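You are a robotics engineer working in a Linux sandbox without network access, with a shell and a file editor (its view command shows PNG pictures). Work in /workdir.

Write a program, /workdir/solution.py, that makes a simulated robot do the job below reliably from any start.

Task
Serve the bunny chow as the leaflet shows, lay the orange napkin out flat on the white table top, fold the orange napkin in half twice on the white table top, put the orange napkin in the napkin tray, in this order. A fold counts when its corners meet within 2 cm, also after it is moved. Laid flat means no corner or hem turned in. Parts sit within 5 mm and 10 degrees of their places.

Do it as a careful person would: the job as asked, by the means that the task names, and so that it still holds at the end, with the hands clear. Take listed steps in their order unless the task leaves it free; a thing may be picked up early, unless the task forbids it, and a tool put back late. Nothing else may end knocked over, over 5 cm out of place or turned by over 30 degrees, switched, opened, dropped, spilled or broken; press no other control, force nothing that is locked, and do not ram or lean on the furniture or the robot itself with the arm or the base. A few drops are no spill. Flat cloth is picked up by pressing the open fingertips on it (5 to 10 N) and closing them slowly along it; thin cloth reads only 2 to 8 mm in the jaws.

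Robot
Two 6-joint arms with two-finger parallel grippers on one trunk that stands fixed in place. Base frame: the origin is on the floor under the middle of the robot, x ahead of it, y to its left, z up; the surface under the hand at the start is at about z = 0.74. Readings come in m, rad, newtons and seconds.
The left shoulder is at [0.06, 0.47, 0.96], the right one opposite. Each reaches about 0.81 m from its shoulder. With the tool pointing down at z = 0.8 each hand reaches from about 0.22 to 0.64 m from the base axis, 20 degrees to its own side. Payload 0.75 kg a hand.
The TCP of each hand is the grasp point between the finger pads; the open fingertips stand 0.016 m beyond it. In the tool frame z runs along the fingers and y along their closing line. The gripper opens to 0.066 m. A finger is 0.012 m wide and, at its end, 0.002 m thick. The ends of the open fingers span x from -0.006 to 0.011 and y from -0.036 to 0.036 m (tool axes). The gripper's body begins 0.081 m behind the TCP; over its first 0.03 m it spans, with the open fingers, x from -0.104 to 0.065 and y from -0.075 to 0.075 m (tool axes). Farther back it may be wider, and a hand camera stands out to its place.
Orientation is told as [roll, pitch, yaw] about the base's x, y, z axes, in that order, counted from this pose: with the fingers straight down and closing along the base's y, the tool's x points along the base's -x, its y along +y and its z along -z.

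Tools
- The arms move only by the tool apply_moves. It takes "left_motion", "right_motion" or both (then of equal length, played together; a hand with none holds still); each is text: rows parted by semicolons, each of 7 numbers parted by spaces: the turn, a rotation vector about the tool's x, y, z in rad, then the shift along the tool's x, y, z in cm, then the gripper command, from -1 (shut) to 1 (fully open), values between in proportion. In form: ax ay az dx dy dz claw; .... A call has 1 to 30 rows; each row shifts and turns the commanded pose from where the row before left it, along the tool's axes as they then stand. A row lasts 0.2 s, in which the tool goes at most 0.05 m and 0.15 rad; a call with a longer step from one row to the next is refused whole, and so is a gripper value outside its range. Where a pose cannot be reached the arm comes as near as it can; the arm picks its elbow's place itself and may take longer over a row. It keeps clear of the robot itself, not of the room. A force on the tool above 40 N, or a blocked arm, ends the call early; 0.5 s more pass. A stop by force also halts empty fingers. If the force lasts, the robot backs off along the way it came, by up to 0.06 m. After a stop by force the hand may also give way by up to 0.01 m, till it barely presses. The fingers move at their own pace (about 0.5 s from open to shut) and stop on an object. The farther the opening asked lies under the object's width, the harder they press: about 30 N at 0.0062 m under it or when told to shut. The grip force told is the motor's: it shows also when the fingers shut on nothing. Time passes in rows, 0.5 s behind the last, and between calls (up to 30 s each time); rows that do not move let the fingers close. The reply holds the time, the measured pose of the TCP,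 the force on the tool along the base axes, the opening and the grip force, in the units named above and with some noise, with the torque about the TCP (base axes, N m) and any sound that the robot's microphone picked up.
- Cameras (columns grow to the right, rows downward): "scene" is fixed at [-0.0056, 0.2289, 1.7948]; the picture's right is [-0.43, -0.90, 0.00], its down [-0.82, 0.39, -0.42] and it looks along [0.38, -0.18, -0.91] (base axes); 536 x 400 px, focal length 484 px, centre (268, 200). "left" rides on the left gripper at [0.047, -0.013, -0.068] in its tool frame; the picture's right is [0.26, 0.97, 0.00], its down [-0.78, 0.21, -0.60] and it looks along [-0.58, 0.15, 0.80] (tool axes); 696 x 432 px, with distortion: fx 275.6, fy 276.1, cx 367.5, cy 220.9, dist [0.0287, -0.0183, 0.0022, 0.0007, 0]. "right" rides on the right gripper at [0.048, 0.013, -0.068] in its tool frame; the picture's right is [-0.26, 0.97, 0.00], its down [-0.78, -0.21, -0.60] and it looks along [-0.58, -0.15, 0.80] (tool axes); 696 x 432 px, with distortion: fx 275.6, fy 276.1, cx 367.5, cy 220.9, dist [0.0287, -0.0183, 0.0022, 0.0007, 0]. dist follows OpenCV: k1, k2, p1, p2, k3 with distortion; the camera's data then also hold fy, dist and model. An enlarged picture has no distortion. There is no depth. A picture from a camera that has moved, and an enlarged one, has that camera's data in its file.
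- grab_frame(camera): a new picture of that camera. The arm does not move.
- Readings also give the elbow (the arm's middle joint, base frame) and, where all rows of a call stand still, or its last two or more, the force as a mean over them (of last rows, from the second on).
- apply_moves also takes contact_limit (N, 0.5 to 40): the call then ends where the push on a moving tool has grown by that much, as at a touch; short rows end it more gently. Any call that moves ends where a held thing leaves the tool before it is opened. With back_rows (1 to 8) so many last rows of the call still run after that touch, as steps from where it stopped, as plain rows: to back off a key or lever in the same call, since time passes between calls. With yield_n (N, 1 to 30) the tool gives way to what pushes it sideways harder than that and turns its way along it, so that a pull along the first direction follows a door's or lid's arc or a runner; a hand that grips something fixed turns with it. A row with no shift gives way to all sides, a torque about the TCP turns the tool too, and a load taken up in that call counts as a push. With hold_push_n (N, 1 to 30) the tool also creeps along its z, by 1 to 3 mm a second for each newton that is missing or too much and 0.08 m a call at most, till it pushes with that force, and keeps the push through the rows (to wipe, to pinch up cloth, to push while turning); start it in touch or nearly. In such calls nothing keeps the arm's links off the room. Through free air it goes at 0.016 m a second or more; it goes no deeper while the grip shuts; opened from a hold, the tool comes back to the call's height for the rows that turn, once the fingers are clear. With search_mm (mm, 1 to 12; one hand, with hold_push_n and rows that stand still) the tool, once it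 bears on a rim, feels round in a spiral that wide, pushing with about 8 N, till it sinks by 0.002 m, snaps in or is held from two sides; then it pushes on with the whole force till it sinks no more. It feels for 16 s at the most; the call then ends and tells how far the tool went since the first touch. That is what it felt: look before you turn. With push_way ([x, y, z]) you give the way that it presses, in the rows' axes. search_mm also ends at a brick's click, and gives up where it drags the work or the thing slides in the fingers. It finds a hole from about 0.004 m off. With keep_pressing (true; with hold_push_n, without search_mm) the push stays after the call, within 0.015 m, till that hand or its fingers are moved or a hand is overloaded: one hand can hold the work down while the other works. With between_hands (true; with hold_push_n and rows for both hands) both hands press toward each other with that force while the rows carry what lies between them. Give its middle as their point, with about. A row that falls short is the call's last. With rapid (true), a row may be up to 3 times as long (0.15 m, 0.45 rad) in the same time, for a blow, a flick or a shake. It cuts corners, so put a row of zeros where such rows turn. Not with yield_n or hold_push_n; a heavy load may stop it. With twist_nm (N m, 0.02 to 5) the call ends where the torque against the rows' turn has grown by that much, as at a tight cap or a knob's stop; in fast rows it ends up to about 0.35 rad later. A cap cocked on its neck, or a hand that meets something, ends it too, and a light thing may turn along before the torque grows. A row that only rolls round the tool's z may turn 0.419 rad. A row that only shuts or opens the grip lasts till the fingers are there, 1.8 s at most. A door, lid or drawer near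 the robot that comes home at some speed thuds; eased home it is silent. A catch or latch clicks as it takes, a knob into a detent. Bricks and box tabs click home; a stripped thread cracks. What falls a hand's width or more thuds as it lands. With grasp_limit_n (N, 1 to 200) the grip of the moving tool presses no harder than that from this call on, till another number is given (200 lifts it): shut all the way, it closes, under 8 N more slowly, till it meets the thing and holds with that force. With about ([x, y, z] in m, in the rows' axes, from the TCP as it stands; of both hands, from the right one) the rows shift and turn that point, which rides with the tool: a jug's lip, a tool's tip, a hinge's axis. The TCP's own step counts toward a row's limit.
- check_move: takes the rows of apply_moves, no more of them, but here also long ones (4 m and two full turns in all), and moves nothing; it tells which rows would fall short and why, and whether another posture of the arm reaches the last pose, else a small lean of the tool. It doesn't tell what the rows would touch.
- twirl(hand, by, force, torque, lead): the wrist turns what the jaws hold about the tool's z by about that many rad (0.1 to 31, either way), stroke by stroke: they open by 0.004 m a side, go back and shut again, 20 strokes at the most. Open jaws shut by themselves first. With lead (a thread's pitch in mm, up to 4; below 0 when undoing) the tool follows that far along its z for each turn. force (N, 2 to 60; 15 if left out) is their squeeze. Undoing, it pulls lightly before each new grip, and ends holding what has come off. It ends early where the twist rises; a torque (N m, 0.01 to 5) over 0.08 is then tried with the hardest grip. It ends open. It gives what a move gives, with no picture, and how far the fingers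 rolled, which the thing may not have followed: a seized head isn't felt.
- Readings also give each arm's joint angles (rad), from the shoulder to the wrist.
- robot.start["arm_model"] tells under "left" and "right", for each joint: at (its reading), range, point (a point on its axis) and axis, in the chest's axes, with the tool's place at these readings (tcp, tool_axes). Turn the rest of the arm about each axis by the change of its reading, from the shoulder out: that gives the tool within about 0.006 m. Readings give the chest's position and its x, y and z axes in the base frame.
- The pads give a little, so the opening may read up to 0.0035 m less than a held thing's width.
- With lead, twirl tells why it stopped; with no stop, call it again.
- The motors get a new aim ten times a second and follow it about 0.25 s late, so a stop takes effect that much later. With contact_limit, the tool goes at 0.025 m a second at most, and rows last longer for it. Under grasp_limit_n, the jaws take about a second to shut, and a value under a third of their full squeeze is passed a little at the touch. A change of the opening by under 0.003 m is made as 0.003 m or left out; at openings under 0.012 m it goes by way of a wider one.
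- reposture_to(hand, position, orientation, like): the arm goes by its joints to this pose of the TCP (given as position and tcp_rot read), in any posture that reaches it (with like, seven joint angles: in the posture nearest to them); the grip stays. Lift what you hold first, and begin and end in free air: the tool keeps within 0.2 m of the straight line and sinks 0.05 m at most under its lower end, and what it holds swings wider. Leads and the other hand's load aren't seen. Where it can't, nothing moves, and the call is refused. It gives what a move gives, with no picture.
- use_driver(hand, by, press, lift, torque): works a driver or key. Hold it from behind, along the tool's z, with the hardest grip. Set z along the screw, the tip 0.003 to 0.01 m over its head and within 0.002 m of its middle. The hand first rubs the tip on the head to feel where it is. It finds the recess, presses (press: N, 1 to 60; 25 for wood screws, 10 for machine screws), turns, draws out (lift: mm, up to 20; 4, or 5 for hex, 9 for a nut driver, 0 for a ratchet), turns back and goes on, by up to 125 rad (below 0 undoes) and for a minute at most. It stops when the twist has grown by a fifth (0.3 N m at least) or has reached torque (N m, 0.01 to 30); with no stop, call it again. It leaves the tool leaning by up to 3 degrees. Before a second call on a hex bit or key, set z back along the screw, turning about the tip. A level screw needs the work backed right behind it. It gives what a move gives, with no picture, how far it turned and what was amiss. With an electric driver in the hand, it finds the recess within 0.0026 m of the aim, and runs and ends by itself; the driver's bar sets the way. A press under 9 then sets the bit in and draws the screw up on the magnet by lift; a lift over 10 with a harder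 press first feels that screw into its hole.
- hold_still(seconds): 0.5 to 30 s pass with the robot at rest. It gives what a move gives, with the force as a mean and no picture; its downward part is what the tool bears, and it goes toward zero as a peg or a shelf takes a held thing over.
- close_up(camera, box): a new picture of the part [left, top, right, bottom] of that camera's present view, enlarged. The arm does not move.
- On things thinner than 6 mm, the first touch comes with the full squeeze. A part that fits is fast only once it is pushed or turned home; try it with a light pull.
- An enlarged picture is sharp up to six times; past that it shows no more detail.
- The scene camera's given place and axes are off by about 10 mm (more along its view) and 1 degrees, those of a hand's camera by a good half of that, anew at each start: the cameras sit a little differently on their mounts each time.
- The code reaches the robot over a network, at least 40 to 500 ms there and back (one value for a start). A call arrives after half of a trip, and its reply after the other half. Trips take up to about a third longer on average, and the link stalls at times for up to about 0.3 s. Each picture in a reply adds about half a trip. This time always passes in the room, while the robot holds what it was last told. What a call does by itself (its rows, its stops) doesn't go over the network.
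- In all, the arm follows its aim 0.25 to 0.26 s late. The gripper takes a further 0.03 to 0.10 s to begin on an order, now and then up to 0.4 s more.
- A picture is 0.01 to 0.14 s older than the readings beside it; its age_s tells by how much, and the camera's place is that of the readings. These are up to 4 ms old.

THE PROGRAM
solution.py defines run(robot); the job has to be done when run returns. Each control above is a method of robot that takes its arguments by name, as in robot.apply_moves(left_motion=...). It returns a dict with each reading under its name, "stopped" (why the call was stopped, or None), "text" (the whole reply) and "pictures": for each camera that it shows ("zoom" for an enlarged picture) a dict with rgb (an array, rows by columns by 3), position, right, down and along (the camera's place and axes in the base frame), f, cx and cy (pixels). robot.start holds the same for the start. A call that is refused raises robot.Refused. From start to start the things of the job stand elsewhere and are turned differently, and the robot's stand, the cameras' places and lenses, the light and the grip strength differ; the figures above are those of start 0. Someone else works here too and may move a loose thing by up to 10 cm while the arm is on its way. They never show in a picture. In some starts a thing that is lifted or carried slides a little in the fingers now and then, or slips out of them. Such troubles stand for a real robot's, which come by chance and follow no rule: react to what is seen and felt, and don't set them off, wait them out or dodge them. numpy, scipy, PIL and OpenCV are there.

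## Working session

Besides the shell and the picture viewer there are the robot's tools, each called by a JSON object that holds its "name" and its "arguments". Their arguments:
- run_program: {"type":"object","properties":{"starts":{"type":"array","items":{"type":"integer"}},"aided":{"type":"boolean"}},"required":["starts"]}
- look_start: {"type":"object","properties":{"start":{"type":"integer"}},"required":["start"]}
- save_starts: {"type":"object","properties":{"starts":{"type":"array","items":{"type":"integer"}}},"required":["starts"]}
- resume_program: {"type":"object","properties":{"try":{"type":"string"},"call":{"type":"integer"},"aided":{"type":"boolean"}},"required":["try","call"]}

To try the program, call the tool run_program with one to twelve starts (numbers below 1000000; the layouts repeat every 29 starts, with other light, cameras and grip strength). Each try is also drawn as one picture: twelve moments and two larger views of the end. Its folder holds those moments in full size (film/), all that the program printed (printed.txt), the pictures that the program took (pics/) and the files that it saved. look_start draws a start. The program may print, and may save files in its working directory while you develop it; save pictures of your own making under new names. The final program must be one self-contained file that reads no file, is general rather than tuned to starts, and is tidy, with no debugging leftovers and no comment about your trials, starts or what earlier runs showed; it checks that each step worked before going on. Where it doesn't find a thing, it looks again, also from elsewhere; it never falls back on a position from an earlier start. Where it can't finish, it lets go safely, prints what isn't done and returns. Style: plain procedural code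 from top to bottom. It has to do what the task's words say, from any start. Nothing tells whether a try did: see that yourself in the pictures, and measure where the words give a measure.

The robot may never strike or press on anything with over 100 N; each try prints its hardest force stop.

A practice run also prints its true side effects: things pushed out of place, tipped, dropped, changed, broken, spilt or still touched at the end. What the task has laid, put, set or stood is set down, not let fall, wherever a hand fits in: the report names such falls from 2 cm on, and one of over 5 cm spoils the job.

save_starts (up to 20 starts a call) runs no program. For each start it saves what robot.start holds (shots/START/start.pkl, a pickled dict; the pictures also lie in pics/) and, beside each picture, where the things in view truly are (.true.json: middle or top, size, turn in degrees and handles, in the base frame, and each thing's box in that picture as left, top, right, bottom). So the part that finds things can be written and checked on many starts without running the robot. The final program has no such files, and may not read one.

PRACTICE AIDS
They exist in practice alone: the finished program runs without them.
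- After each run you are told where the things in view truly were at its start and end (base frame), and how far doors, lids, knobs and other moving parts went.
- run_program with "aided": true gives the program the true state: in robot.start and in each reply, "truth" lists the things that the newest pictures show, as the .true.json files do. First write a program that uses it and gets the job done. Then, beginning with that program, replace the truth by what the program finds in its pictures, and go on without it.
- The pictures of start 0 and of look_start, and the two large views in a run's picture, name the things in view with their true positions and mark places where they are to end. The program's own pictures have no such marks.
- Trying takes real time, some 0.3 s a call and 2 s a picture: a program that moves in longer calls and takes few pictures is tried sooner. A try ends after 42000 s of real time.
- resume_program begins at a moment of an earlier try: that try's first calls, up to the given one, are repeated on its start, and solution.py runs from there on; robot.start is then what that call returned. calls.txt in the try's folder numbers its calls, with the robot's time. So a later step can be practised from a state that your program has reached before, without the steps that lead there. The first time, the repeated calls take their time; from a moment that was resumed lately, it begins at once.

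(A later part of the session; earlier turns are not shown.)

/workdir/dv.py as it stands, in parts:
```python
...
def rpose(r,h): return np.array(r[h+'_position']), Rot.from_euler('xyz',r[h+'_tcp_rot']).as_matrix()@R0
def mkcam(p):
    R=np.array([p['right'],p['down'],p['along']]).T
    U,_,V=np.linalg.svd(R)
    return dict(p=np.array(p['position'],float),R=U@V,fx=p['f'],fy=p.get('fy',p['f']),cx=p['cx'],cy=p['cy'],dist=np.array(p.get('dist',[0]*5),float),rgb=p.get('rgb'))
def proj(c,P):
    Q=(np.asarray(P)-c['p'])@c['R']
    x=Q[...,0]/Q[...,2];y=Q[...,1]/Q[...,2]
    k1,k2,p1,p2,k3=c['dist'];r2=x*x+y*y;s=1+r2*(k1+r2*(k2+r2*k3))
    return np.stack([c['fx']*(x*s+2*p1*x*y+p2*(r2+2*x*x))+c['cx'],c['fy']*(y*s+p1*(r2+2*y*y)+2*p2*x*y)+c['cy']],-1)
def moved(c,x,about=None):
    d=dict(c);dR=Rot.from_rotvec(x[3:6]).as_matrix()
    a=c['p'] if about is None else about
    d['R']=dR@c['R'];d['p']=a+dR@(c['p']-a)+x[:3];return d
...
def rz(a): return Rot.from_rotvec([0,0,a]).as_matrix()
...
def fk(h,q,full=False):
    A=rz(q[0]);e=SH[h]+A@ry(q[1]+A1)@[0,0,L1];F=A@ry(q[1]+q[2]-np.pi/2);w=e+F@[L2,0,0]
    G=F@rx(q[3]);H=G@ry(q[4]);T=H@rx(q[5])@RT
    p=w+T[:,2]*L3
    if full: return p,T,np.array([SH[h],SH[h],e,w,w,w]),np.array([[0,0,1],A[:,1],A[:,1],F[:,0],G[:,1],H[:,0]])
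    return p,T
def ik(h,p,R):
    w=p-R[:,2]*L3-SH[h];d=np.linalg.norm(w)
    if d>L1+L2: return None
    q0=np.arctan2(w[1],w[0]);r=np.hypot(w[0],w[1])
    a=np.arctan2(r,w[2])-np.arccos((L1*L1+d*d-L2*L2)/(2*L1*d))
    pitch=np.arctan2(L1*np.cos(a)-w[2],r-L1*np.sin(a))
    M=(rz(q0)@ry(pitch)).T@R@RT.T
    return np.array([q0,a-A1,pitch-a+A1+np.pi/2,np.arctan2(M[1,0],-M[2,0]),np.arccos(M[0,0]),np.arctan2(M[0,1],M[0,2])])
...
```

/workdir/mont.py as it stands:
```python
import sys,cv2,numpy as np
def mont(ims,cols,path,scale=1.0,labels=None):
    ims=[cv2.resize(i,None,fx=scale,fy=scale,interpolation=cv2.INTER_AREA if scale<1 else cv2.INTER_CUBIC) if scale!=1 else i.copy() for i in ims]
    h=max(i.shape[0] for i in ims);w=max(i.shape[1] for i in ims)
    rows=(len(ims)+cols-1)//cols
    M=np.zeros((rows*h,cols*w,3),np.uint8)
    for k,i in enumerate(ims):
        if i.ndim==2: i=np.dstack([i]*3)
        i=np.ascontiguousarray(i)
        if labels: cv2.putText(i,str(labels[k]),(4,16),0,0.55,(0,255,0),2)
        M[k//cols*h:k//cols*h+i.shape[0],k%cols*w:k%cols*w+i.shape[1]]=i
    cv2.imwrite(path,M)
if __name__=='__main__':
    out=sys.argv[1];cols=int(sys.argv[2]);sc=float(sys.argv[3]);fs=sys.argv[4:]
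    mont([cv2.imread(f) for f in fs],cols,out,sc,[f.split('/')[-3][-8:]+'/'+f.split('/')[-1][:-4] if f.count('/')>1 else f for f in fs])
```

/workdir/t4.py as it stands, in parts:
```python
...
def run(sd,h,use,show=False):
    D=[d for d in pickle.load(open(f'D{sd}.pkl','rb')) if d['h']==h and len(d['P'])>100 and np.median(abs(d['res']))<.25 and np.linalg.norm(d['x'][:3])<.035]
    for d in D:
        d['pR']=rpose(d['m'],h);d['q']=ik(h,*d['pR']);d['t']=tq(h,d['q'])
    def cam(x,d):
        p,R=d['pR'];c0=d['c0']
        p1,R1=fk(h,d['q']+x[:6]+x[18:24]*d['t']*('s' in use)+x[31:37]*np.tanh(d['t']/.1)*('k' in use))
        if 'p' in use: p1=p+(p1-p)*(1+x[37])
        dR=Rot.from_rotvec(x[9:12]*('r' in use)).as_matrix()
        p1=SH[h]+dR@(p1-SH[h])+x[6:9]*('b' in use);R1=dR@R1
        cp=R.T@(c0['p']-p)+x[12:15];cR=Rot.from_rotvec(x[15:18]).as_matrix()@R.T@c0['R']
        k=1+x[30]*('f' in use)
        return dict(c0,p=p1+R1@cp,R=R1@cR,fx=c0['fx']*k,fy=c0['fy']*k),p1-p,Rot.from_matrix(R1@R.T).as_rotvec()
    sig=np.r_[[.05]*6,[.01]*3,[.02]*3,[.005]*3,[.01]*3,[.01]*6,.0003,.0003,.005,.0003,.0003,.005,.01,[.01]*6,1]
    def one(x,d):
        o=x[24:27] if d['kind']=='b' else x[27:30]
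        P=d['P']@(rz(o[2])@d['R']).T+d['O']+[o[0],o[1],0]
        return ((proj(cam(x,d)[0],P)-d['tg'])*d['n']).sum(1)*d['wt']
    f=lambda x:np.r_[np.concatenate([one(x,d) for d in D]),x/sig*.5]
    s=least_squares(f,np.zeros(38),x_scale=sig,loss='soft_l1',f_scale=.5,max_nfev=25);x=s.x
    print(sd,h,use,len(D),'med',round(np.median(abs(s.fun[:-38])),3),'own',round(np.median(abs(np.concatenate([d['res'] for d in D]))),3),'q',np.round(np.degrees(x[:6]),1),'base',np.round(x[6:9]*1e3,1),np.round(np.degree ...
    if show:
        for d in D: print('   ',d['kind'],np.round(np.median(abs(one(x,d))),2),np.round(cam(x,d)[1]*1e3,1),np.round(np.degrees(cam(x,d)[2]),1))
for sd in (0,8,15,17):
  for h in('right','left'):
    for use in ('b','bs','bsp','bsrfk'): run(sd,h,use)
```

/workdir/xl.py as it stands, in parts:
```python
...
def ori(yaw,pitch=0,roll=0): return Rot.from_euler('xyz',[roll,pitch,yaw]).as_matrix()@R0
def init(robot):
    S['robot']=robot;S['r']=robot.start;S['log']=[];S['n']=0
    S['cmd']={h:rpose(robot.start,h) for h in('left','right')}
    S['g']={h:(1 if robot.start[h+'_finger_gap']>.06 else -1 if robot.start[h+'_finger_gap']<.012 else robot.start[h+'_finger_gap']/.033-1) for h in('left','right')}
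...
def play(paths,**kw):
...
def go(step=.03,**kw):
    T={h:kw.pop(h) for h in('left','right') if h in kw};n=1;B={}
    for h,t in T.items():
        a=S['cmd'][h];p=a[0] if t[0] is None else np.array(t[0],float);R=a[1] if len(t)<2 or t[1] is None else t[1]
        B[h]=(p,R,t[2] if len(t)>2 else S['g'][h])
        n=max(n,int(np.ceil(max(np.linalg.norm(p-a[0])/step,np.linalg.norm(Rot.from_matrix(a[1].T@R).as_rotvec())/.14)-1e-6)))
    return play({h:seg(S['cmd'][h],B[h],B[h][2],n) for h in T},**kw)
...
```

View /workdir/v/a.png

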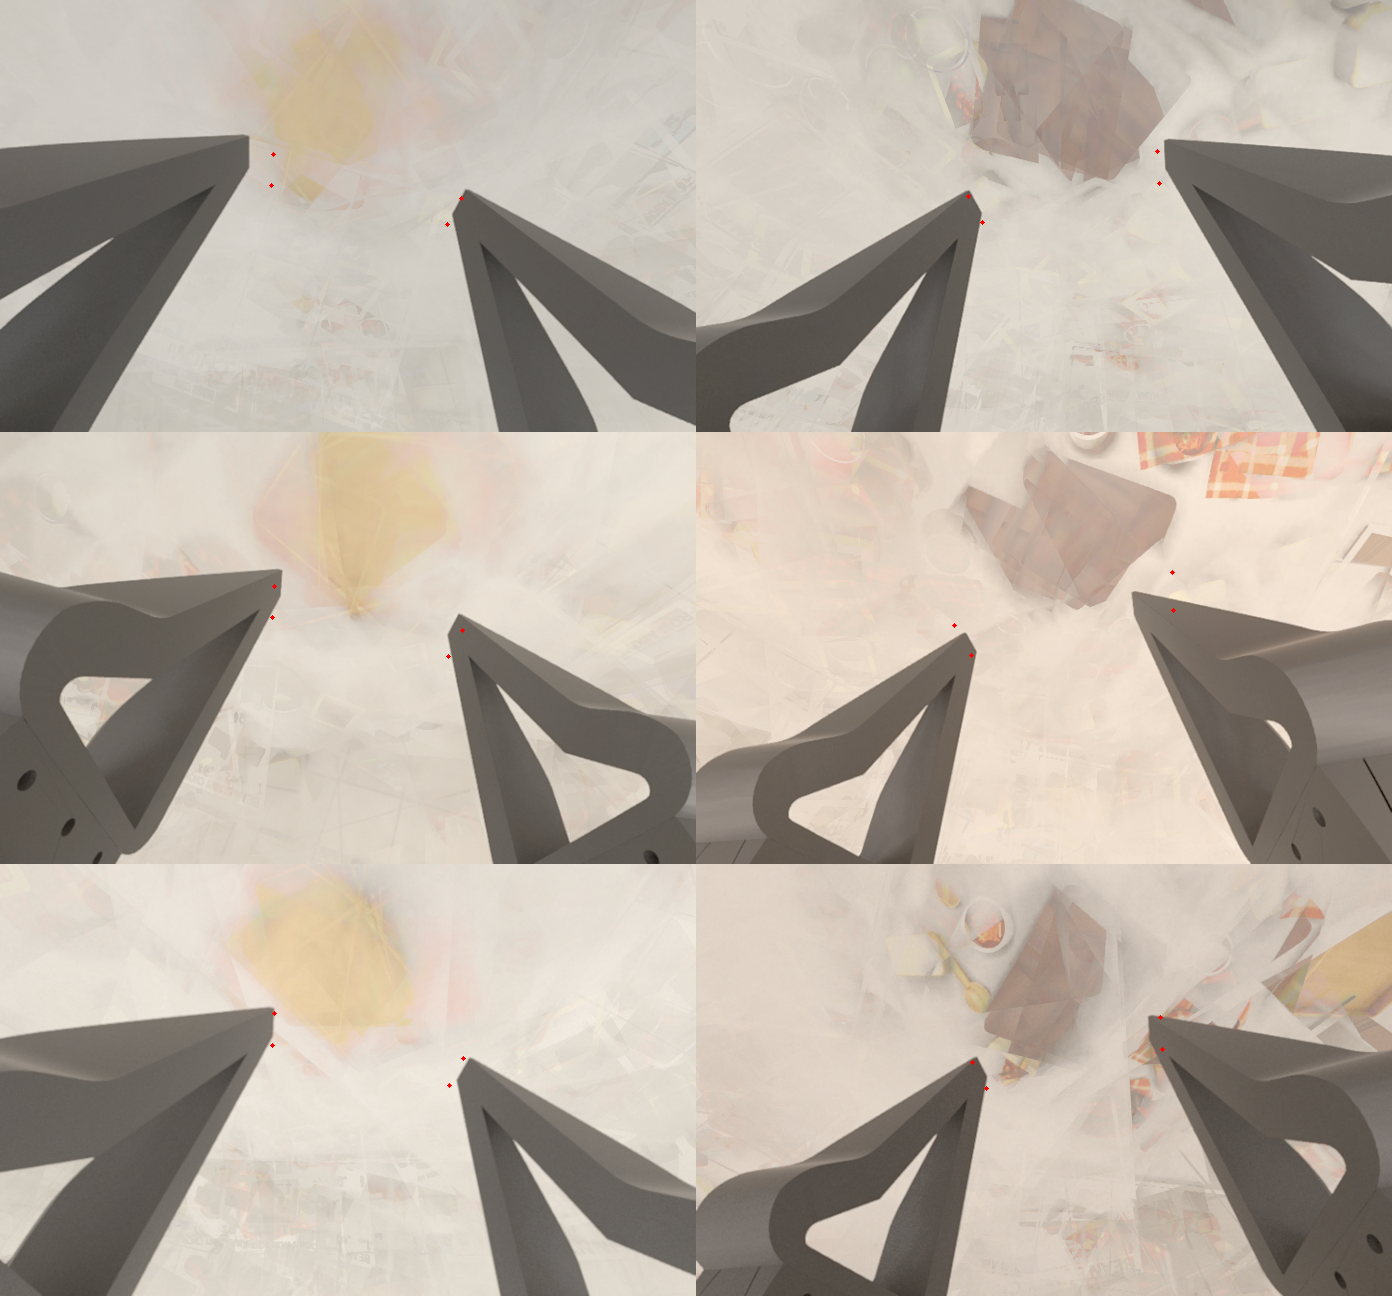

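```bash
cd /workdir; cat > t6.py <<'E'
from dv import *
def outline(m,g):
    x1,x0,t,a,b,c,d=m;P=[];T=[];I=[]
    for s in(-1,1):
        A1=np.array([x1,s*(g/2+t),.016]);A2=np.array([x1,s*g/2,.016]);A3=np.array([x0,s*g/2,.016])
        A0=A1+.03*np.array([a,s*b,-1]);A4=A3+.045*np.array([-c,s*d,-1])
        for u,v,k in((A0,A1,14),(A1,A2,1),(A2,A3,7),(A3,A4,14)):
            w=np.linspace(.15,.85,k) if k>1 else np.array([.5])
            P.append(u+w[:,None]*(v-u));T.append(np.tile(s*(v-u)/np.linalg.norm(v-u),(k,1)))
    return np.concatenate(P),np.concatenate(T)
def nrm(c,P,T):
    uv=proj(c,P);t=proj(c,P+T*1e-3)-uv;t/=np.linalg.norm(t,axis=1)[:,None]
    return uv,np.c_[-t[:,1],t[:,0]]
def search(c,g,P,T,w):
    uv,n=nrm(c,P,T);s=np.arange(-w-1.5,w+1.6,.5)
    S=uv[:,None]+n[:,None]*s[None,:,None]
    pr=ndi.map_coordinates(g,[S[...,1],S[...,0]],order=1,cval=np.nan)
    gr=np.nan_to_num(pr[:,4:]-pr[:,:-4]);s=s[2:-2]
    j=gr[:,1:-1].argmax(1)+1;i=np.arange(len(j));a,b,d=gr[i,j-1],gr[i,j],gr[i,j+1]
    ok=(b>15)&(b>=a)&(b>=d)
    return uv+n*(s[j]+.25*(a-d)/np.minimum(a-2*b+d,-1e-6))[:,None],n,ok
V=[]
for sd in (0,8,15,17):
    st,log,mv=pickle.load(open(f'runs/007_start{sd}/log.pkl','rb'))
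    for h in('left','right'):
        I=np.array([r['pictures'][h]['rgb'][...,1] for hh,m,r in log if hh==h]).astype(np.float32)
        c=mkcam(st['pictures'][h]);p,R=rpose(st,h);c['p']=R.T@(c['p']-p);c['R']=R.T@c['R']
        V.append((c,cv2.GaussianBlur(np.percentile(I,85,axis=0).astype(np.float32),(0,0),.7),sd,h))
m=np.array([.008,-.003,.0015,.25,.3,.2,0]);X=[]
for c,g,sd,h in V:
    gb=cv2.GaussianBlur(g,(0,0),2)
    A=np.array([[.008,-.033,.016],[.008,.033,.016]]);dark=ndi.binary_opening(g<60,iterations=2)
    lab,_=ndi.label(dark);tips=[]
    for sg,l in((1,lab[400,:].ravel()[[i for i in range(696) if lab[400,i]][0]]),(-1,lab[400,[i for i in range(696) if lab[400,i]][-1]])):
        v,u=np.nonzero(lab==l);j=np.argmax(sg*u*.6-v);tips.append([u[j],v[j]])
    x=least_squares(lambda x:np.r_[(proj(moved(c,x),A)-tips).ravel(),x[3:]*200],np.zeros(6)).x;X.append(x)
X=np.array(X)
KIN={(0,'right'):[-2.4,4.1,.4,-.6,-.2,5.5],(8,'right'):[3.4,-10.2,5.6,.4,-1,-1.7],(15,'right'):[16.2,9.1,-20.3,-.3,-.5,2.4],(17,'right'):[10.1,-12.6,-11.2,0,-1.1,.8]}
for w in(14,10,6,3,2):
    P,T=outline(m,.066);O=[search(moved(v[0],x),v[1],P,T,w) for v,x in zip(V,X)]
    def f(z):
        P,_=outline(z[:7],.066);o=[]
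        for v,x,(tg,n,ok) in zip(V,z[7:].reshape(-1,6),O):
            o.append(((proj(moved(v[0],x),P)-tg)*n).sum(1)[ok]);o.append(x[3:]/.01*.3);o.append(x[:3]/.008*.3)
        return np.concatenate(o+[[z[6]*1e3]])
    s=least_squares(f,np.r_[m,X.ravel()],loss='soft_l1',f_scale=w/6,x_scale='jac');m=s.x[:7];X=s.x[7:].reshape(-1,6)
    print(w,m,np.median(abs(s.fun)),[o[2].sum() for o in O])
for v,x in zip(V,X): print(v[2:],np.round(x[:3]*1e3,1),np.round(np.degrees(x[3:]),2),KIN.get(v[2:]))
E
python3 t6.py
```

```text
14 [ 0.0064 -0.0035  0.0018  0.2718  0.1927  0.1712  0.0003] 0.13688207431088184 [np.int64(72), np.int64(72), np.int64(72), np.int64(72), np.int64(72), np.int64(72), np.int64(72), np.int64(72)]
10 [ 0.0061 -0.0038  0.0016  0.2718  0.2099  0.1693  0.0002] 0.11151951701059054 [np.int64(72), np.int64(72), np.int64(72), np.int64(72), np.int64(72), np.int64(72), np.int64(72), np.int64(72)]
6 [ 0.0062 -0.0037  0.0016  0.2715  0.2079  0.1699  0.0002] 0.10304028650064377 [np.int64(72), np.int64(72), np.int64(72), np.int64(72), np.int64(72), np.int64(72), np.int64(72), np.int64(72)]
3 [ 0.0065 -0.0035  0.0016  0.27    0.2129  0.1702  0.0002] 0.09629587422625402 [np.int64(72), np.int64(72), np.int64(72), np.int64(72), np.int64(72), np.int64(72), np.int64(72), np.int64(72)]
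2 [ 0.0067 -0.0032  0.0016  0.2695  0.2129  0.1704  0.0001] 0.09610123555306424 [np.int64(72), np.int64(72), np.int64(72), np.int64(72), np.int64(72), np.int64(72), np.int64(72), np.int64(72)]
(0, 'left') [-6.7  6.9  7.7] [ 1.21 -0.14  0.53] None
(0, 'right') [-2.1 -5.5  0.2] [-1.94 -0.03 -0.26] [-2.4, 4.1, 0.4, -0.6, -0.2, 5.5]
(8, 'left') [-3.  -2.  -3.5] [ 2.03 -0.74  0.68] None
(8, 'right') [ 1.  -9.6  4.9] [ 0.42 -0.17 -0.27] [3.4, -10.2, 5.6, 0.4, -1, -1.7]
(15, 'left') [-0.9  4.4 -9.7] [ 2.08 -0.02  0.89] None
(15, 'right') [ 13.6   2.1 -21.9] [-3.09  0.59 -1.26] [16.2, 9.1, -20.3, -0.3, -0.5, 2.4]
(17, 'left') [-0.8  3.9  1.5] [ 2.41 -0.34  0.52] None
(17, 'right') [ 3.8 -2.2 -9.8] [-1.87  0.09 -1.12] [10.1, -12.6, -11.2, 0, -1.1, 0.8]
```

```bash
cd /workdir; python3 - <<'E'
s=open('t6.py').read()
s=s.replace("x1,x0,t,a,b,c,d=m;","x1,x0,t,a,b,c,d,dg,z3=m;g=g+dg;").replace("A3=np.array([x0,s*g/2,.016])","A3=np.array([x0,s*g/2,.016+z3])")
s=s.replace(".3,.2,0]);",".3,.2,0,0,0]);").replace("z[:7]","z[:9]").replace("z[7:]","z[9:]").replace("s.x[:7]","s.x[:9]").replace("s.x[7:]","s.x[9:]").replace("[[z[6]*1e3]]","[[z[6]*3,z[7]*1e4,z[8]*1e4]]").replace("x[3:]/.01*.3","x[3:]/.01*.5")
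open('t6.py','w').write(s)
E
python3 t6.py; sed -i 's/z\[7\]\*1e4,z\[8\]\*1e4/z[7]*1e2,z[8]*1e2/' t6.py; python3 t6.py | tail -9
```

```text
14 [ 0.0066 -0.0033  0.0019  0.2069  0.3999  0.3489  0.0892 -0.     -0.    ] 0.08034794380745519 [np.int64(72), np.int64(72), np.int64(72), np.int64(72), np.int64(72), np.int64(72), np.int64(72), np.int64(72)]
10 [ 0.0066 -0.0033  0.0017  0.2046  0.409   0.3535  0.093  -0.      0.    ] 0.06941764204228468 [np.int64(72), np.int64(72), np.int64(72), np.int64(72), np.int64(72), np.int64(72), np.int64(72), np.int64(72)]
6 [ 0.0067 -0.0032  0.0017  0.2059  0.4026  0.35    0.0912 -0.      0.    ] 0.06713487137782918 [np.int64(72), np.int64(72), np.int64(72), np.int64(72), np.int64(72), np.int64(72), np.int64(72), np.int64(72)]
3 [ 0.007  -0.0029  0.0017  0.2048  0.4069  0.3516  0.092  -0.      0.    ] 0.06149105064605681 [np.int64(72), np.int64(72), np.int64(72), np.int64(72), np.int64(72), np.int64(72), np.int64(72), np.int64(72)]
2 [ 0.0072 -0.0027  0.0017  0.2043  0.4074  0.3522  0.0921 -0.      0.    ] 0.06499034795956825 [np.int64(72), np.int64(72), np.int64(72), np.int64(72), np.int64(72), np.int64(72), np.int64(72), np.int64(72)]
(0, 'left') [-7.4  5.   7.5] [0.14 0.72 0.08] None
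(0, 'right') [-2.3 -2.6  0.4] [-0.51  0.29  0.37] [-2.4, 4.1, 0.4, -0.6, -0.2, 5.5]
(8, 'left') [-3.9 -7.  -2.6] [-0.44 -0.19 -0.35] None
(8, 'right') [ 1.7 -8.9  5.2] [ 0.8  -0.35 -0.11] [3.4, -10.2, 5.6, 0.4, -1, -1.7]
(15, 'left') [-1.   0.7 -9.4] [0.39 0.17 0.17] None
(15, 'right') [ 14.3   8.6 -19.9] [-0.28 -0.05  0.19] [16.2, 9.1, -20.3, -0.3, -0.5, 2.4]
(17, 'left') [-0.9  0.3  2.1] [ 0.59 -0.13 -0.29] None
(17, 'right') [ 4.7  2.2 -8.7] [ 0.11 -0.37 -0.15] [10.1, -12.6, -11.2, 0, -1.1, 0.8]
2 [ 0.0082 -0.0015  0.0016  0.2025  0.4126  0.3514  0.0917 -0.0015  0.0001] 0.06441063851656494 [np.int64(72), np.int64(72), np.int64(72), np.int64(72), np.int64(72), np.int64(72), np.int64(72), np.int64(72)]
(0, 'left') [-7.3  5.2  9.3] [0.15 0.74 0.09] None
(0, 'right') [-2.2 -2.8  2.5] [-0.49  0.28  0.38] [-2.4, 4.1, 0.4, -0.6, -0.2, 5.5]
(8, 'left') [-3.8 -6.5 -0.6] [-0.42 -0.16 -0.34] None
(8, 'right') [ 1.7 -9.   7.1] [ 0.81 -0.34 -0.11] [3.4, -10.2, 5.6, 0.4, -1, -1.7]
(15, 'left') [-1.   1.  -7.2] [0.38 0.22 0.16] None
(15, 'right') [ 14.1   8.  -17.7] [-0.32  0.    0.16] [16.2, 9.1, -20.3, -0.3, -0.5, 2.4]
(17, 'left') [-0.9  0.7  4. ] [ 0.64 -0.1  -0.25] None
(17, 'right') [ 4.5  1.8 -6.6] [ 0.06 -0.35 -0.19] [10.1, -12.6, -11.2, 0, -1.1, 0.8]
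```

```bash
cd /workdir; cat > t7.py <<'E'
from dv import *
def tq(h,q):
    p,_,pt,ax=fk(h,q,True)
    return np.array([np.cross((pt[2]+pt[1])/2-pt[j],[0,0,-1])@ax[j]*(j<2)*0.8+np.cross((pt[3]+pt[2])/2-pt[j],[0,0,-1])@ax[j]*(j<3)*.8+np.cross(pt[3]*.6+p*.4-pt[j],[0,0,-1])@ax[j]*1.0 for j in range(6)])*9.81
for sd in (0,8,15,17):
  st,log,mv=pickle.load(open(f'runs/007_start{sd}/log.pkl','rb'))
  for h in('left','right'):
    prev=rpose(st,h);E=[];G=[];Sg=[];F=[]
    for cmd,r,hs in mv:
        if h not in hs: continue
        p,R=cmd[h];qc=ik(h,p,R);qm=ik(h,*rpose(r,h))
        w=Rot.from_matrix(R.T@prev[1]).as_rotvec();qb=ik(h,p+(prev[0]-p)*.1,R@Rot.from_rotvec(w*.1).as_matrix());prev=cmd[h]
        E.append(qc-qm);G.append(tq(h,qc));Sg.append(np.tanh((qc-qb)/.01))
    E,G,Sg=map(np.array,(E,G,Sg));o=''
    for j in range(6):
        A=np.c_[G[:,j],Sg[:,j]] if 0<j<5 else Sg[:,j:j+1];x=np.linalg.lstsq(A,E[:,j],rcond=None)[0]
        o+=f' |{np.round(x*1e3,1)} {np.std(E[:,j]-A@x)*1e3:.1f}'
    print(sd,h,o)
    if sd==8 and h=='right': print(np.c_[G[:,1],Sg[:,1],E[:,1]*1e3,G[:,2],Sg[:,2],E[:,2]*1e3].round(1))
E
python3 t7.py
python3 - <<'E'
s=open('/workdir/t4.py').read()
s=s.replace("P=d['P']@(rz(o[2])@d['R']).T","P=d['P'].copy()\n        if d['kind']=='t':\n            top=P[:,2]>.01;P[:,:2]*=1+np.where(top,x[38],x[39])[:,None]/.1025;P[:,2]+=top*x[40]\n        P=P@(rz(o[2])@d['R']).T")
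s=s.replace("[.01]*6,1]","[.01]*6,1,.005,.005,.003]").replace("np.zeros(38)","np.zeros(41)").replace(":-38",":-41").replace("'p',round(x[37],2)","x[38:]*1e3,x[24:30]*1e3").replace(".0003,.0003,.005,.0003,.0003,.005",".0003,.0003,.005,.001,.001,.005")
s=s.replace("for h in('right','left')","for h in('left',)").replace("('b','bs','bsp','bsrfk')","('b',)").replace("run(sd,h,use)\n","run(sd,h,use,sd==8)\n")
open('/workdir/t4b.py','w').write(s)
E
python3 t4b.py
```

```text
0 left  |[0.6] 3.2 |[-0.5 10.4] 7.0 |[-2.2  8.9] 5.3 |[10.7  2. ] 9.9 |[-5.4  9.6] 5.4 |[1.6] 6.8
0 right  |[1.] 3.9 |[-0.   7.5] 5.0 |[-1.4  5.8] 5.2 |[43.3  8.8] 5.7 |[4.5 4.4] 3.9 |[3.5] 7.3
8 left  |[1.5] 3.9 |[-0.5  9.8] 6.0 |[-1.1  8.5] 6.1 |[4.1 4.2] 7.0 |[-17.    4.6] 3.8 |[1.7] 4.2
8 right  |[1.1] 4.3 |[-0.4  9.8] 4.8 |[-1.   5.4] 4.4 |[-19.    4.7] 5.9 |[18.1  5.9] 4.4 |[2.] 5.1
[[  3.1  -1.   -6.8   4.    1.    2.4]
 [  8.8   1.    5.6   4.1  -1.   -9.9]
 [  5.9  -1.  -12.3   3.8   1.    5.2]
 [  8.7   1.    9.4   3.9  -1.  -14.1]
 [  4.2  -1.   -3.9   4.1   1.   -3.5]
 [  7.4   1.    4.    4.   -1.   -1.2]
 [  5.7  -0.9 -13.3   3.5   1.    5.7]
 [  6.2   0.7   8.1   4.   -1.   -5.4]
 [  5.9  -0.3 -11.1   3.8   0.8   1.6]
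 [  5.5  -0.7 -12.4   4.   -0.3 -11.3]
 [  7.3   1.   10.8   3.9  -1.  -15.3]
 [  7.1   0.1 -15.3   3.9  -0.2  -9.2]
 [  6.   -1.  -13.6   3.9   1.    4.3]
 [  7.3   1.    6.6   3.9  -1.   -7.3]
 [  8.7   1.    8.    3.9  -1.   -2.4]
 [  9.2   1.    8.9   4.1  -1.  -12.2]
 [  6.6  -0.9 -12.6   3.6   1.    2.9]
 [  3.1  -1.   -3.8   4.    0.7  -5. ]]
15 left  |[3.4] 3.6 |[-1.5 12. ] 6.5 |[0.4 4.8] 10.9 |[-3.   3.9] 12.0 |[-20.5   3.4] 5.4 |[6.2] 7.1
15 right  |[1.] 2.3 |[-0.2 10.6] 4.1 |[-0.1  6.2] 3.2 |[33.9  5. ] 5.2 |[2.8 4. ] 3.1 |[3.2] 3.7
17 left  |[0.7] 2.6 |[-0.9 10.3] 5.5 |[-0.3  6.8] 10.9 |[31.  11.9] 6.6 |[3.3 3.9] 6.2 |[4.1] 6.0
17 right  |[-1.6] 3.6 |[-1.1 12.6] 10.4 |[2.3 3. ] 17.6 |[2.4 5.6] 5.4 |[27.3  4.1] 7.4 |[0.9] 6.6
0 left b 13 med 0.384 own 0.106 q [-0.6  1.1 -0.5  2.5  2.5 -9.1] base [ 8.8 -1.4  1.2] [ 0. -0.  0.] cam [-4.3 12.8  6.9] [0.1 0.3 9.9] sag  k  f 0.0 [-4.2285 -2.3905  1.4843] [-0.0143 -0.0693 -2.2264  0.0926  1.2001  3.3564]
8 left b 15 med 0.218 own 0.137 q [ 1.1 -0.2  0.1 -3.6  0.  -0.7] base [ 0.3  2.5 -1.5] [-0.  0. -0.] cam [-2.3 -6.2 -2.5] [-0.7 -0.5 -0.3] sag  k  f -0.0 [-4.6323 -6.1598 -0.3807] [-0.0108 -0.0334  3.5983  0.1177  0.3672 -2.2085]
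    b 0.13 [1.6 1.6 5. ] [-2.2  2.9  2.1]
    b 0.19 [-0.7  2.2  1.4] [-2.1  3.   1.2]
    b 0.18 [-0.8  3.  -2.1] [-1.4  3.3  1.5]
    b 0.22 [ 0.2  4.8 -4.9] [-1.2  3.4  2.1]
    b 0.19 [ 1.6 -0.7  4.6] [-2.   2.7  3.2]
    b 0.15 [-0.2  2.   4.6] [-2.1  2.6  1.1]
    b 0.2 [-0.5  1.2  4.4] [-1.9  2.9  1.5]
    t 0.22 [-0.5 -4.   0.3] [-3.2  0.4  3.1]
    t 0.25 [ 0.4 -2.8  0.1] [-3.  -0.3  3.1]
    t 0.35 [ 1.1 -4.1  1.4] [-3.3 -0.1  2.8]
    t 0.4 [ 3.3 -1.8  2.2] [-3.3 -1.4  2.7]
    t 0.2 [-2.6 -4.3 -2.5] [-3.3  0.3  3.1]
    t 0.22 [-3.6 -2.5 -3.2] [-3.1  0.5  3.2]
    t 0.28 [-4.1 -3.4 -3.6] [-3.3  0.8  2.7]
    t 0.7 [-5.3 -1.6 -3.1] [-2.8  1.8  2.6]
15 left b 13 med 0.233 own 0.118 q [-0.   0.1  0.8  0.2 -2.5 -0.8] base [-3.   1.1  1.7] [ 0. -0. -0.] cam [ 1.4  0.2 -9.3] [ 0.3 -0.2  0.6] sag  k  f -0.0 [-4.6655 -6.0096 -0.4644] [-0.0143 -0.0661 10.9828  0.1907  0.9986 -6.1896]
17 left b 16 med 0.352 own 0.131 q [  0.5  -0.5   0.1  -1.2  -0.3 -20.1] base [-3.8  0.6 -3.2] [ 0. -0.  0.] cam [ 0.9 19.9  0.6] [ 0.5 -0.4 24.1] sag  k  f -0.0 [-5.2247 -5.4938  4.3656] [ 0.021  -0.0748 -2.6886 -0.2008  1.3353 -2.1122]
```

```bash
cd /workdir; cat > solution.py <<'E'
import sys; sys.path.insert(0,'/workdir')
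from xl import *
def run(robot):
    init(robot);h='right'
    go(left=([.3,.4,1.0],ori(0)),right=([.33,-.2,.88],ori(0)))
    q0=ik(h,*S['cmd'][h]);out=[]
    for k in list(range(0,8))+list(range(8,-8,-1))+list(range(-8,1)):
        qc=q0+k*np.array([2,3,3,3,3,3])*1e-3
        r=play({h:[(*fk(h,qc),1)]});qm=ik(h,*rpose(r,h))
        out.append(np.r_[k,(qm-q0)*1e3,(qc-qm)*1e3])
    print(np.round(out,1))
    for z in np.arange(.87,.80,-.01):
        r=go(right=([.33,-.2,z],ori(0)),step=.005);print(np.round((ik(h,*S['cmd'][h])-ik(h,*rpose(r,h)))*1e3,1),np.round((rpose(r,h)[0]-S['cmd'][h][0])*1e3,1),r['right_wrist_force'])
    r=go(right=([.33,-.2,.76],ori(0)),step=.004,contact_limit=3);print(r['text'])
    for i in range(3):
        r=go(right=(S['cmd'][h][0]+[0,0,.01],));st(h);print(S['cmd'][h][0])
E
```

```text
(no output)
```

{"name": "run_program", "arguments": {"starts": [4], "aided": true}}

```text
start 4: the program ran to its end; ended at 48 s after 45 calls; force stops 0; side effects: none; picture: runs/008_start4/film.png
truly, at the start (base frame, m): serving board middle [0.306, -0.225, 0.748], turned -90.0 degrees; curry-filled loaf middle [0.489, -0.283, 0.77], turned -157.0 degrees; bread plug middle [0.54, -0.162, 0.752], turned 11.0 degrees; sambal spoon middle [0.498, -0.047, 0.746], turned 32.0 degrees; carrot sambal dish middle [0.386, -0.446, 0.756], turned -2.0 degrees; chutney dish middle [0.38, -0.026, 0.756], turned 93.0 degrees; raita dish middle [0.306, -0.435, 0.756], turned -119.0 degrees; orange napkin middle [0.464, 0.106, 0.757], its own corners [[0.443, 0.14, 0.74], [0.389, 0.057, 0.761], [0.429, -0.034, 0.742], [0.568, 0.156, 0.741]], 36% lying open; white table top top [0.506, -0.01, 0.74], turned -90.0 degrees; tray top [0.449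, 0.347, 0.745], turned -73.0 degrees; leaflet middle [0.716, -0.152, 0.873], turned -88.0 degrees; napkin tray middle [0.449, 0.347, 0.754], turned -73.0 degrees
truly, at the end (base frame, m): serving board middle [0.306, -0.225, 0.748], turned -90.0 degrees; curry-filled loaf middle [0.489, -0.283, 0.77], turned -157.0 degrees; bread plug middle [0.54, -0.162, 0.752], turned 11.0 degrees; sambal spoon middle [0.498, -0.047, 0.746], turned 32.0 degrees; carrot sambal dish middle [0.386, -0.446, 0.756], turned -2.0 degrees; chutney dish middle [0.38, -0.026, 0.756], turned 93.0 degrees; raita dish middle [0.306, -0.435, 0.756], turned -119.0 degrees; orange napkin middle [0.464, 0.106, 0.757], its own corners [[0.443, 0.14, 0.74], [0.389, 0.057, 0.761], [0.429, -0.034, 0.742], [0.568, 0.156, 0.741]], 36% lying open; white table top top [0.506, -0.01, 0.74], turned -90.0 degrees; tray top [0.449, 0.347, 0.745], turned -73.0 degrees; napkin tray middle [0.449, 0.347, 0.754], turned -73.0 degrees; leaflet middle [0.716, -0.152, 0.873], turned -88.0 degrees
-8.8 -16.3 -29.5 -25.6 -14.   -0.8 -12.2  -4.7   8.5   4.6  -7. ]
 [ -6.  -13.5  -8.2 -17.7 -27.8 -23.4 -15.3   1.5  -9.8  -0.3   9.8   5.4  -2.7]
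 [ -5.  -12.2  -9.2 -16.2 -26.2 -23.8 -14.9   2.2  -5.8   1.2  11.2   8.8  -0.1]
 [ -4.  -11.4  -9.4 -14.7 -19.8 -20.8 -13.3   3.4  -2.6   2.7   7.8   8.8   1.3]
 [ -3.   -6.4  -9.7 -12.2 -18.9 -14.2  -0.7   0.4   0.7   3.2   9.9   5.2  -8.3]
 [ -2.   -6.4  -8.5 -13.1 -11.3  -5.3  -5.6   2.4   2.5   7.1   5.3  -0.7  -0.4]
 [ -1.   -1.4  -9.   -6.6 -11.5  -7.   -0.4  -0.6   6.    3.6   8.5   4.   -2.6]
 [  0.    1.2  -8.9  -3.4 -13.5  -6.   13.2  -1.2   8.9   3.4  13.5   6.  -13.2]]
[ -2.1   9.5   5.3  11.2  -0.1 -13.1] [2.7 1.2 5. ] [1.7, 1.0, 4.3]
[ -2.6   8.9   8.7  11.4  -2.9 -14.1] [3.1 1.9 5.6] [1.4, 0.4, 4.7]
[ -2.6   8.6   5.3  11.7   0.8 -14.6] [2.8 1.6 4.6] [1.9, 1.3, 4.8]
[ -2.1   9.    4.4  11.    2.1 -12.9] [2.9 1.6 4.5] [1.4, 1.1, 4.9]
[ -2.4   9.7   3.3  11.3   2.4 -13.7] [2.7 1.6 4.5] [1.3, 1.0, 4.8]
[ -2.6   7.3   3.   11.6   3.7 -14.3] [2.6 1.6 3.5] [-0.4, 0.4, 3.9]
[ -3.    7.5   4.7  11.9   1.9 -15.1] [2.8 2.  3.9] [0.0, 0.2, 4.3]
  stopped: stopped in row 13 (right hand): the force on the tool changed by as much as was asked; the commanded pose now lies on the row's line, as far along as the tool got
time: 44.7
left_position: [0.2999, 0.3997, 0.9981]
left_tcp_rot: [-0.016, 0.0, 0.004]
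left_wrist_force: [1.3, -0.4, -0.2]
left_torque: [0.04, 0.15, 0.01]
left_finger_gap: 0.066
left_grasp_force: 0.0
left_joint angles: [0.274, -0.34, 0.0, 2.128, 0.014, 1.349, 0.272]
left_elbow: [0.0178, 0.4819, 1.2631]
right_position: [0.3337, -0.1972, 0.7719]
right_tcp_rot: [0.004, -0.017, -0.005]
right_wrist_force: [-1.9, -1.5, 0.9]
right_torque: [0.01, -0.22, 0.06]
right_finger_gap: 0.066
right_grasp_force: 0.0
right_joint angles: [0.789, 0.471, 0.0, 1.967, -0.014, 0.689, 0.803]
right_elbow: [0.1931, -0.336, 1.2001]
right joints allow a turn about the tool's z of: [2.269, -3.84]
chest position: [-0.0, 0.0, 0.9599]
chest axes: [[1.0, 0.0, 0.0001], [0.0, 1.0, 0.0], [-0.0001, 0.0, 1.0]]
stopped in row 13 (right hand): the force on the tool changed by as much as was asked; the commanded pose now lies on the row's line, as far along as the tool got
 right 45.6 [0.3316, -0.1995, 0.774] [2.3, 1.7, -7.6] 0.066 0.0
[ 0.3337 -0.1972  0.7819]
 right 46.5 [0.3313, -0.1999, 0.7847] [1.8, 1.3, -7.2] 0.066 0.0
[ 0.3337 -0.1972  0.7919]
 right 47.5 [0.3304, -0.2008, 0.7936] [0.1, 0.0, -7.5] 0.066 0.1
[ 0.3337 -0.1972  0.8019]
```

```bash
cd /workdir; head -46 runs/008_start4/printed.txt
```

```text
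[[  0.   -2.   -6.3  -9.   -5.    6.8   3.5   2.    6.3   9.    5.   -6.8  -3.5]
 [  1.   -2.6  -0.7  -3.2  -4.2   0.4   2.6   4.6   3.7   6.2   7.2   2.6   0.4]
 [  2.    1.7  -0.    0.4  -3.3  -0.4   8.4   2.3   6.    5.6   9.3   6.4  -2.4]
 [  3.    2.3   3.1   3.7   1.8   7.3  10.3   3.7   5.9   5.3   7.2   1.7  -1.3]
 [  4.    6.4   5.6   4.6   3.7   6.7  16.4   1.6   6.4   7.4   8.3   5.3  -4.4]
 [  5.    7.4   8.9   7.9   9.1  12.8  18.3   2.6   6.1   7.1   5.9   2.2  -3.3]
 [  6.    9.7  10.8  13.9   9.4  11.9  21.4   2.3   7.2   4.1   8.6   6.1  -3.4]
 [  7.   12.6  12.3  18.3   9.   12.4  26.3   1.4   8.7   2.7  12.    8.6  -5.3]
 [  8.   13.6  19.   18.6  16.9  18.6  22.7   2.4   5.    5.4   7.1   5.4   1.3]
 [  7.   14.1  19.   19.   16.2  20.2  23.6  -0.1   2.    2.    4.8   0.8  -2.6]
 [  6.   13.8  19.   18.9  10.3  15.6  26.5  -1.8  -1.   -0.9   7.7   2.4  -8.5]
 [  5.   11.8  19.   18.5  10.7  16.7  20.3  -1.8  -4.   -3.5   4.3  -1.7  -5.3]
 [  4.   11.5  18.7  19.1   6.4  10.2  21.5  -3.5  -6.7  -7.1   5.6   1.8  -9.5]
 [  3.    7.2  19.   10.    2.5  12.   15.4  -1.2 -10.   -1.    6.5  -3.   -6.4]
 [  2.    4.3  18.7   9.3   1.8   3.1   3.   -0.3 -12.7  -3.3   4.2   2.9   3. ]
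 [  1.    4.4  17.8   6.6  -1.5   1.1   5.1  -2.4 -14.8  -3.6   4.5   1.9  -2.1]
 [  0.    4.1  17.4   4.7  -5.7  -0.2   6.   -4.1 -17.4  -4.7   5.7   0.2  -6. ]
 [ -1.    1.1  16.6   1.5  -8.3   1.7   4.5  -3.1 -19.6  -4.5   5.3  -4.7  -7.5]
 [ -2.    0.4  13.4  -1.6 -10.   -3.3   2.7  -4.4 -19.4  -4.4   4.   -2.7  -8.7]
 [ -3.   -3.9  10.3  -3.3 -13.4  -8.6  -6.7  -2.1 -19.3  -5.7   4.4  -0.4  -2.3]
 [ -4.   -3.6   5.3  -3.4 -17.4 -12.5  -4.2  -4.4 -17.3  -8.6   5.4   0.5  -7.8]
 [ -5.   -7.3   4.   -5.3 -19.8 -18.6  -5.7  -2.7 -19.   -9.7   4.8   3.6  -9.3]
 [ -6.  -10.2  -1.3  -6.1 -21.  -21.2 -17.2  -1.8 -16.7 -11.9   3.    3.2  -0.8]
 [ -7.  -13.1  -2.8 -12.3 -22.3 -22.1 -19.5  -0.9 -18.2  -8.7   1.3   1.1  -1.5]
 [ -8.  -12.4  -8.3 -15.9 -24.4 -23.8 -18.   -3.6 -15.7  -8.1   0.4  -0.2  -6. ]
 [ -7.  -13.2  -8.8 -16.3 -29.5 -25.6 -14.   -0.8 -12.2  -4.7   8.5   4.6  -7. ]
 [ -6.  -13.5  -8.2 -17.7 -27.8 -23.4 -15.3   1.5  -9.8  -0.3   9.8   5.4  -2.7]
 [ -5.  -12.2  -9.2 -16.2 -26.2 -23.8 -14.9   2.2  -5.8   1.2  11.2   8.8  -0.1]
 [ -4.  -11.4  -9.4 -14.7 -19.8 -20.8 -13.3   3.4  -2.6   2.7   7.8   8.8   1.3]
 [ -3.   -6.4  -9.7 -12.2 -18.9 -14.2  -0.7   0.4   0.7   3.2   9.9   5.2  -8.3]
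 [ -2.   -6.4  -8.5 -13.1 -11.3  -5.3  -5.6   2.4   2.5   7.1   5.3  -0.7  -0.4]
 [ -1.   -1.4  -9.   -6.6 -11.5  -7.   -0.4  -0.6   6.    3.6   8.5   4.   -2.6]
 [  0.    1.2  -8.9  -3.4 -13.5  -6.   13.2  -1.2   8.9   3.4  13.5   6.  -13.2]]
[ -2.1   9.5   5.3  11.2  -0.1 -13.1] [2.7 1.2 5. ] [1.7, 1.0, 4.3]
[ -2.6   8.9   8.7  11.4  -2.9 -14.1] [3.1 1.9 5.6] [1.4, 0.4, 4.7]
[ -2.6   8.6   5.3  11.7   0.8 -14.6] [2.8 1.6 4.6] [1.9, 1.3, 4.8]
[ -2.1   9.    4.4  11.    2.1 -12.9] [2.9 1.6 4.5] [1.4, 1.1, 4.9]
[ -2.4   9.7   3.3  11.3   2.4 -13.7] [2.7 1.6 4.5] [1.3, 1.0, 4.8]
[ -2.6   7.3   3.   11.6   3.7 -14.3] [2.6 1.6 3.5] [-0.4, 0.4, 3.9]
[ -3.    7.5   4.7  11.9   1.9 -15.1] [2.8 2.  3.9] [0.0, 0.2, 4.3]
  stopped: stopped in row 13 (right hand): the force on the tool changed by as much as was asked; the commanded pose now lies on the row's line, as far along as the tool got
time: 44.7
left_position: [0.2999, 0.3997, 0.9981]
left_tcp_rot: [-0.016, 0.0, 0.004]
left_wrist_force: [1.3, -0.4, -0.2]
left_torque: [0.04, 0.15, 0.01]
```

```bash
cd /workdir; cat > t8.py <<'E'
from dv import *
sift=cv2.SIFT_create();ref=cv2.imread('runs/003_start5/pics/001_zoom.png')
# rectify reference by hand-free homography: use leaflet plane from start 8 truth for geometry
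k0,d0=sift.detectAndCompute(ref,None);ims=[];lab=[];sizes=set()
for i in range(29):
    best=None
    for c in('scene','right','left'):
        for t in json.load(open(f'shots/{i}/pics/000_{c}.true.json'))['things']:
            if 'size' in t and t['name']!='white table top': sizes.add((t['name'],tuple(t['size'])))
        im=cv2.imread(f'shots/{i}/pics/000_{c}.png');im=cv2.resize(im,None,fx=2,fy=2,interpolation=cv2.INTER_CUBIC)
        k,d=sift.detectAndCompute(im,None)
        m=[a for a,b in cv2.BFMatcher().knnMatch(d0,d,k=2) if a.distance<.75*b.distance]
        if len(m)<8: continue
        H,ok=cv2.findHomography(np.float32([k[a.trainIdx].pt for a in m]),np.float32([k0[a.queryIdx].pt for a in m]),cv2.RANSAC,4)
        if H is not None and (best is None or ok.sum()>best[0]): best=(ok.sum(),cv2.warpPerspective(im,H,(536,400)))
    if best: ims.append(best[1][30:380,50:500]);lab.append(i)
mont(ims,6,'v/a.png',.6,lab);print(sorted(sizes))
# deck edge by triangulation-free check: draw candidates
ims=[]
for i in(2,7):
    s=pickle.load(open(f'shots/{i}/start.pkl','rb'));c=mkcam(s['pictures']['scene']);im=cv2.resize(c['rgb'][...,::-1],None,fx=1.5,fy=1.5,interpolation=cv2.INTER_CUBIC)
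    for x,z,col in((.16,.83,(0,0,255)),):
        P=np.array([[x,-.6,z],[x,.6,z],[-.2,.6,z],[-.2,-.6,z]]);cv2.polylines(im,[np.round(proj(c,P)*1.5).astype(int)],True,col,1)
    ims.append(im)
mont(ims,2,'v/b.png')
E
python3 t8.py
```

```text
[('bread plug', (0.04, 0.056, 0.024)), ('carrot sambal dish', (0.045, 0.045, 0.032)), ('chutney dish', (0.045, 0.045, 0.032)), ('curry-filled loaf', (0.058, 0.076, 0.06)), ('leaflet', (0.42, 0.193, 0.265)), ('napkin tray', (0.205, 0.205, 0.028)), ('raita dish', (0.045, 0.045, 0.032)), ('sambal spoon', (0.111, 0.03, 0.012)), ('serving board', (0.224, 0.166, 0.016)), ('tray', (0.195, 0.195))]
```

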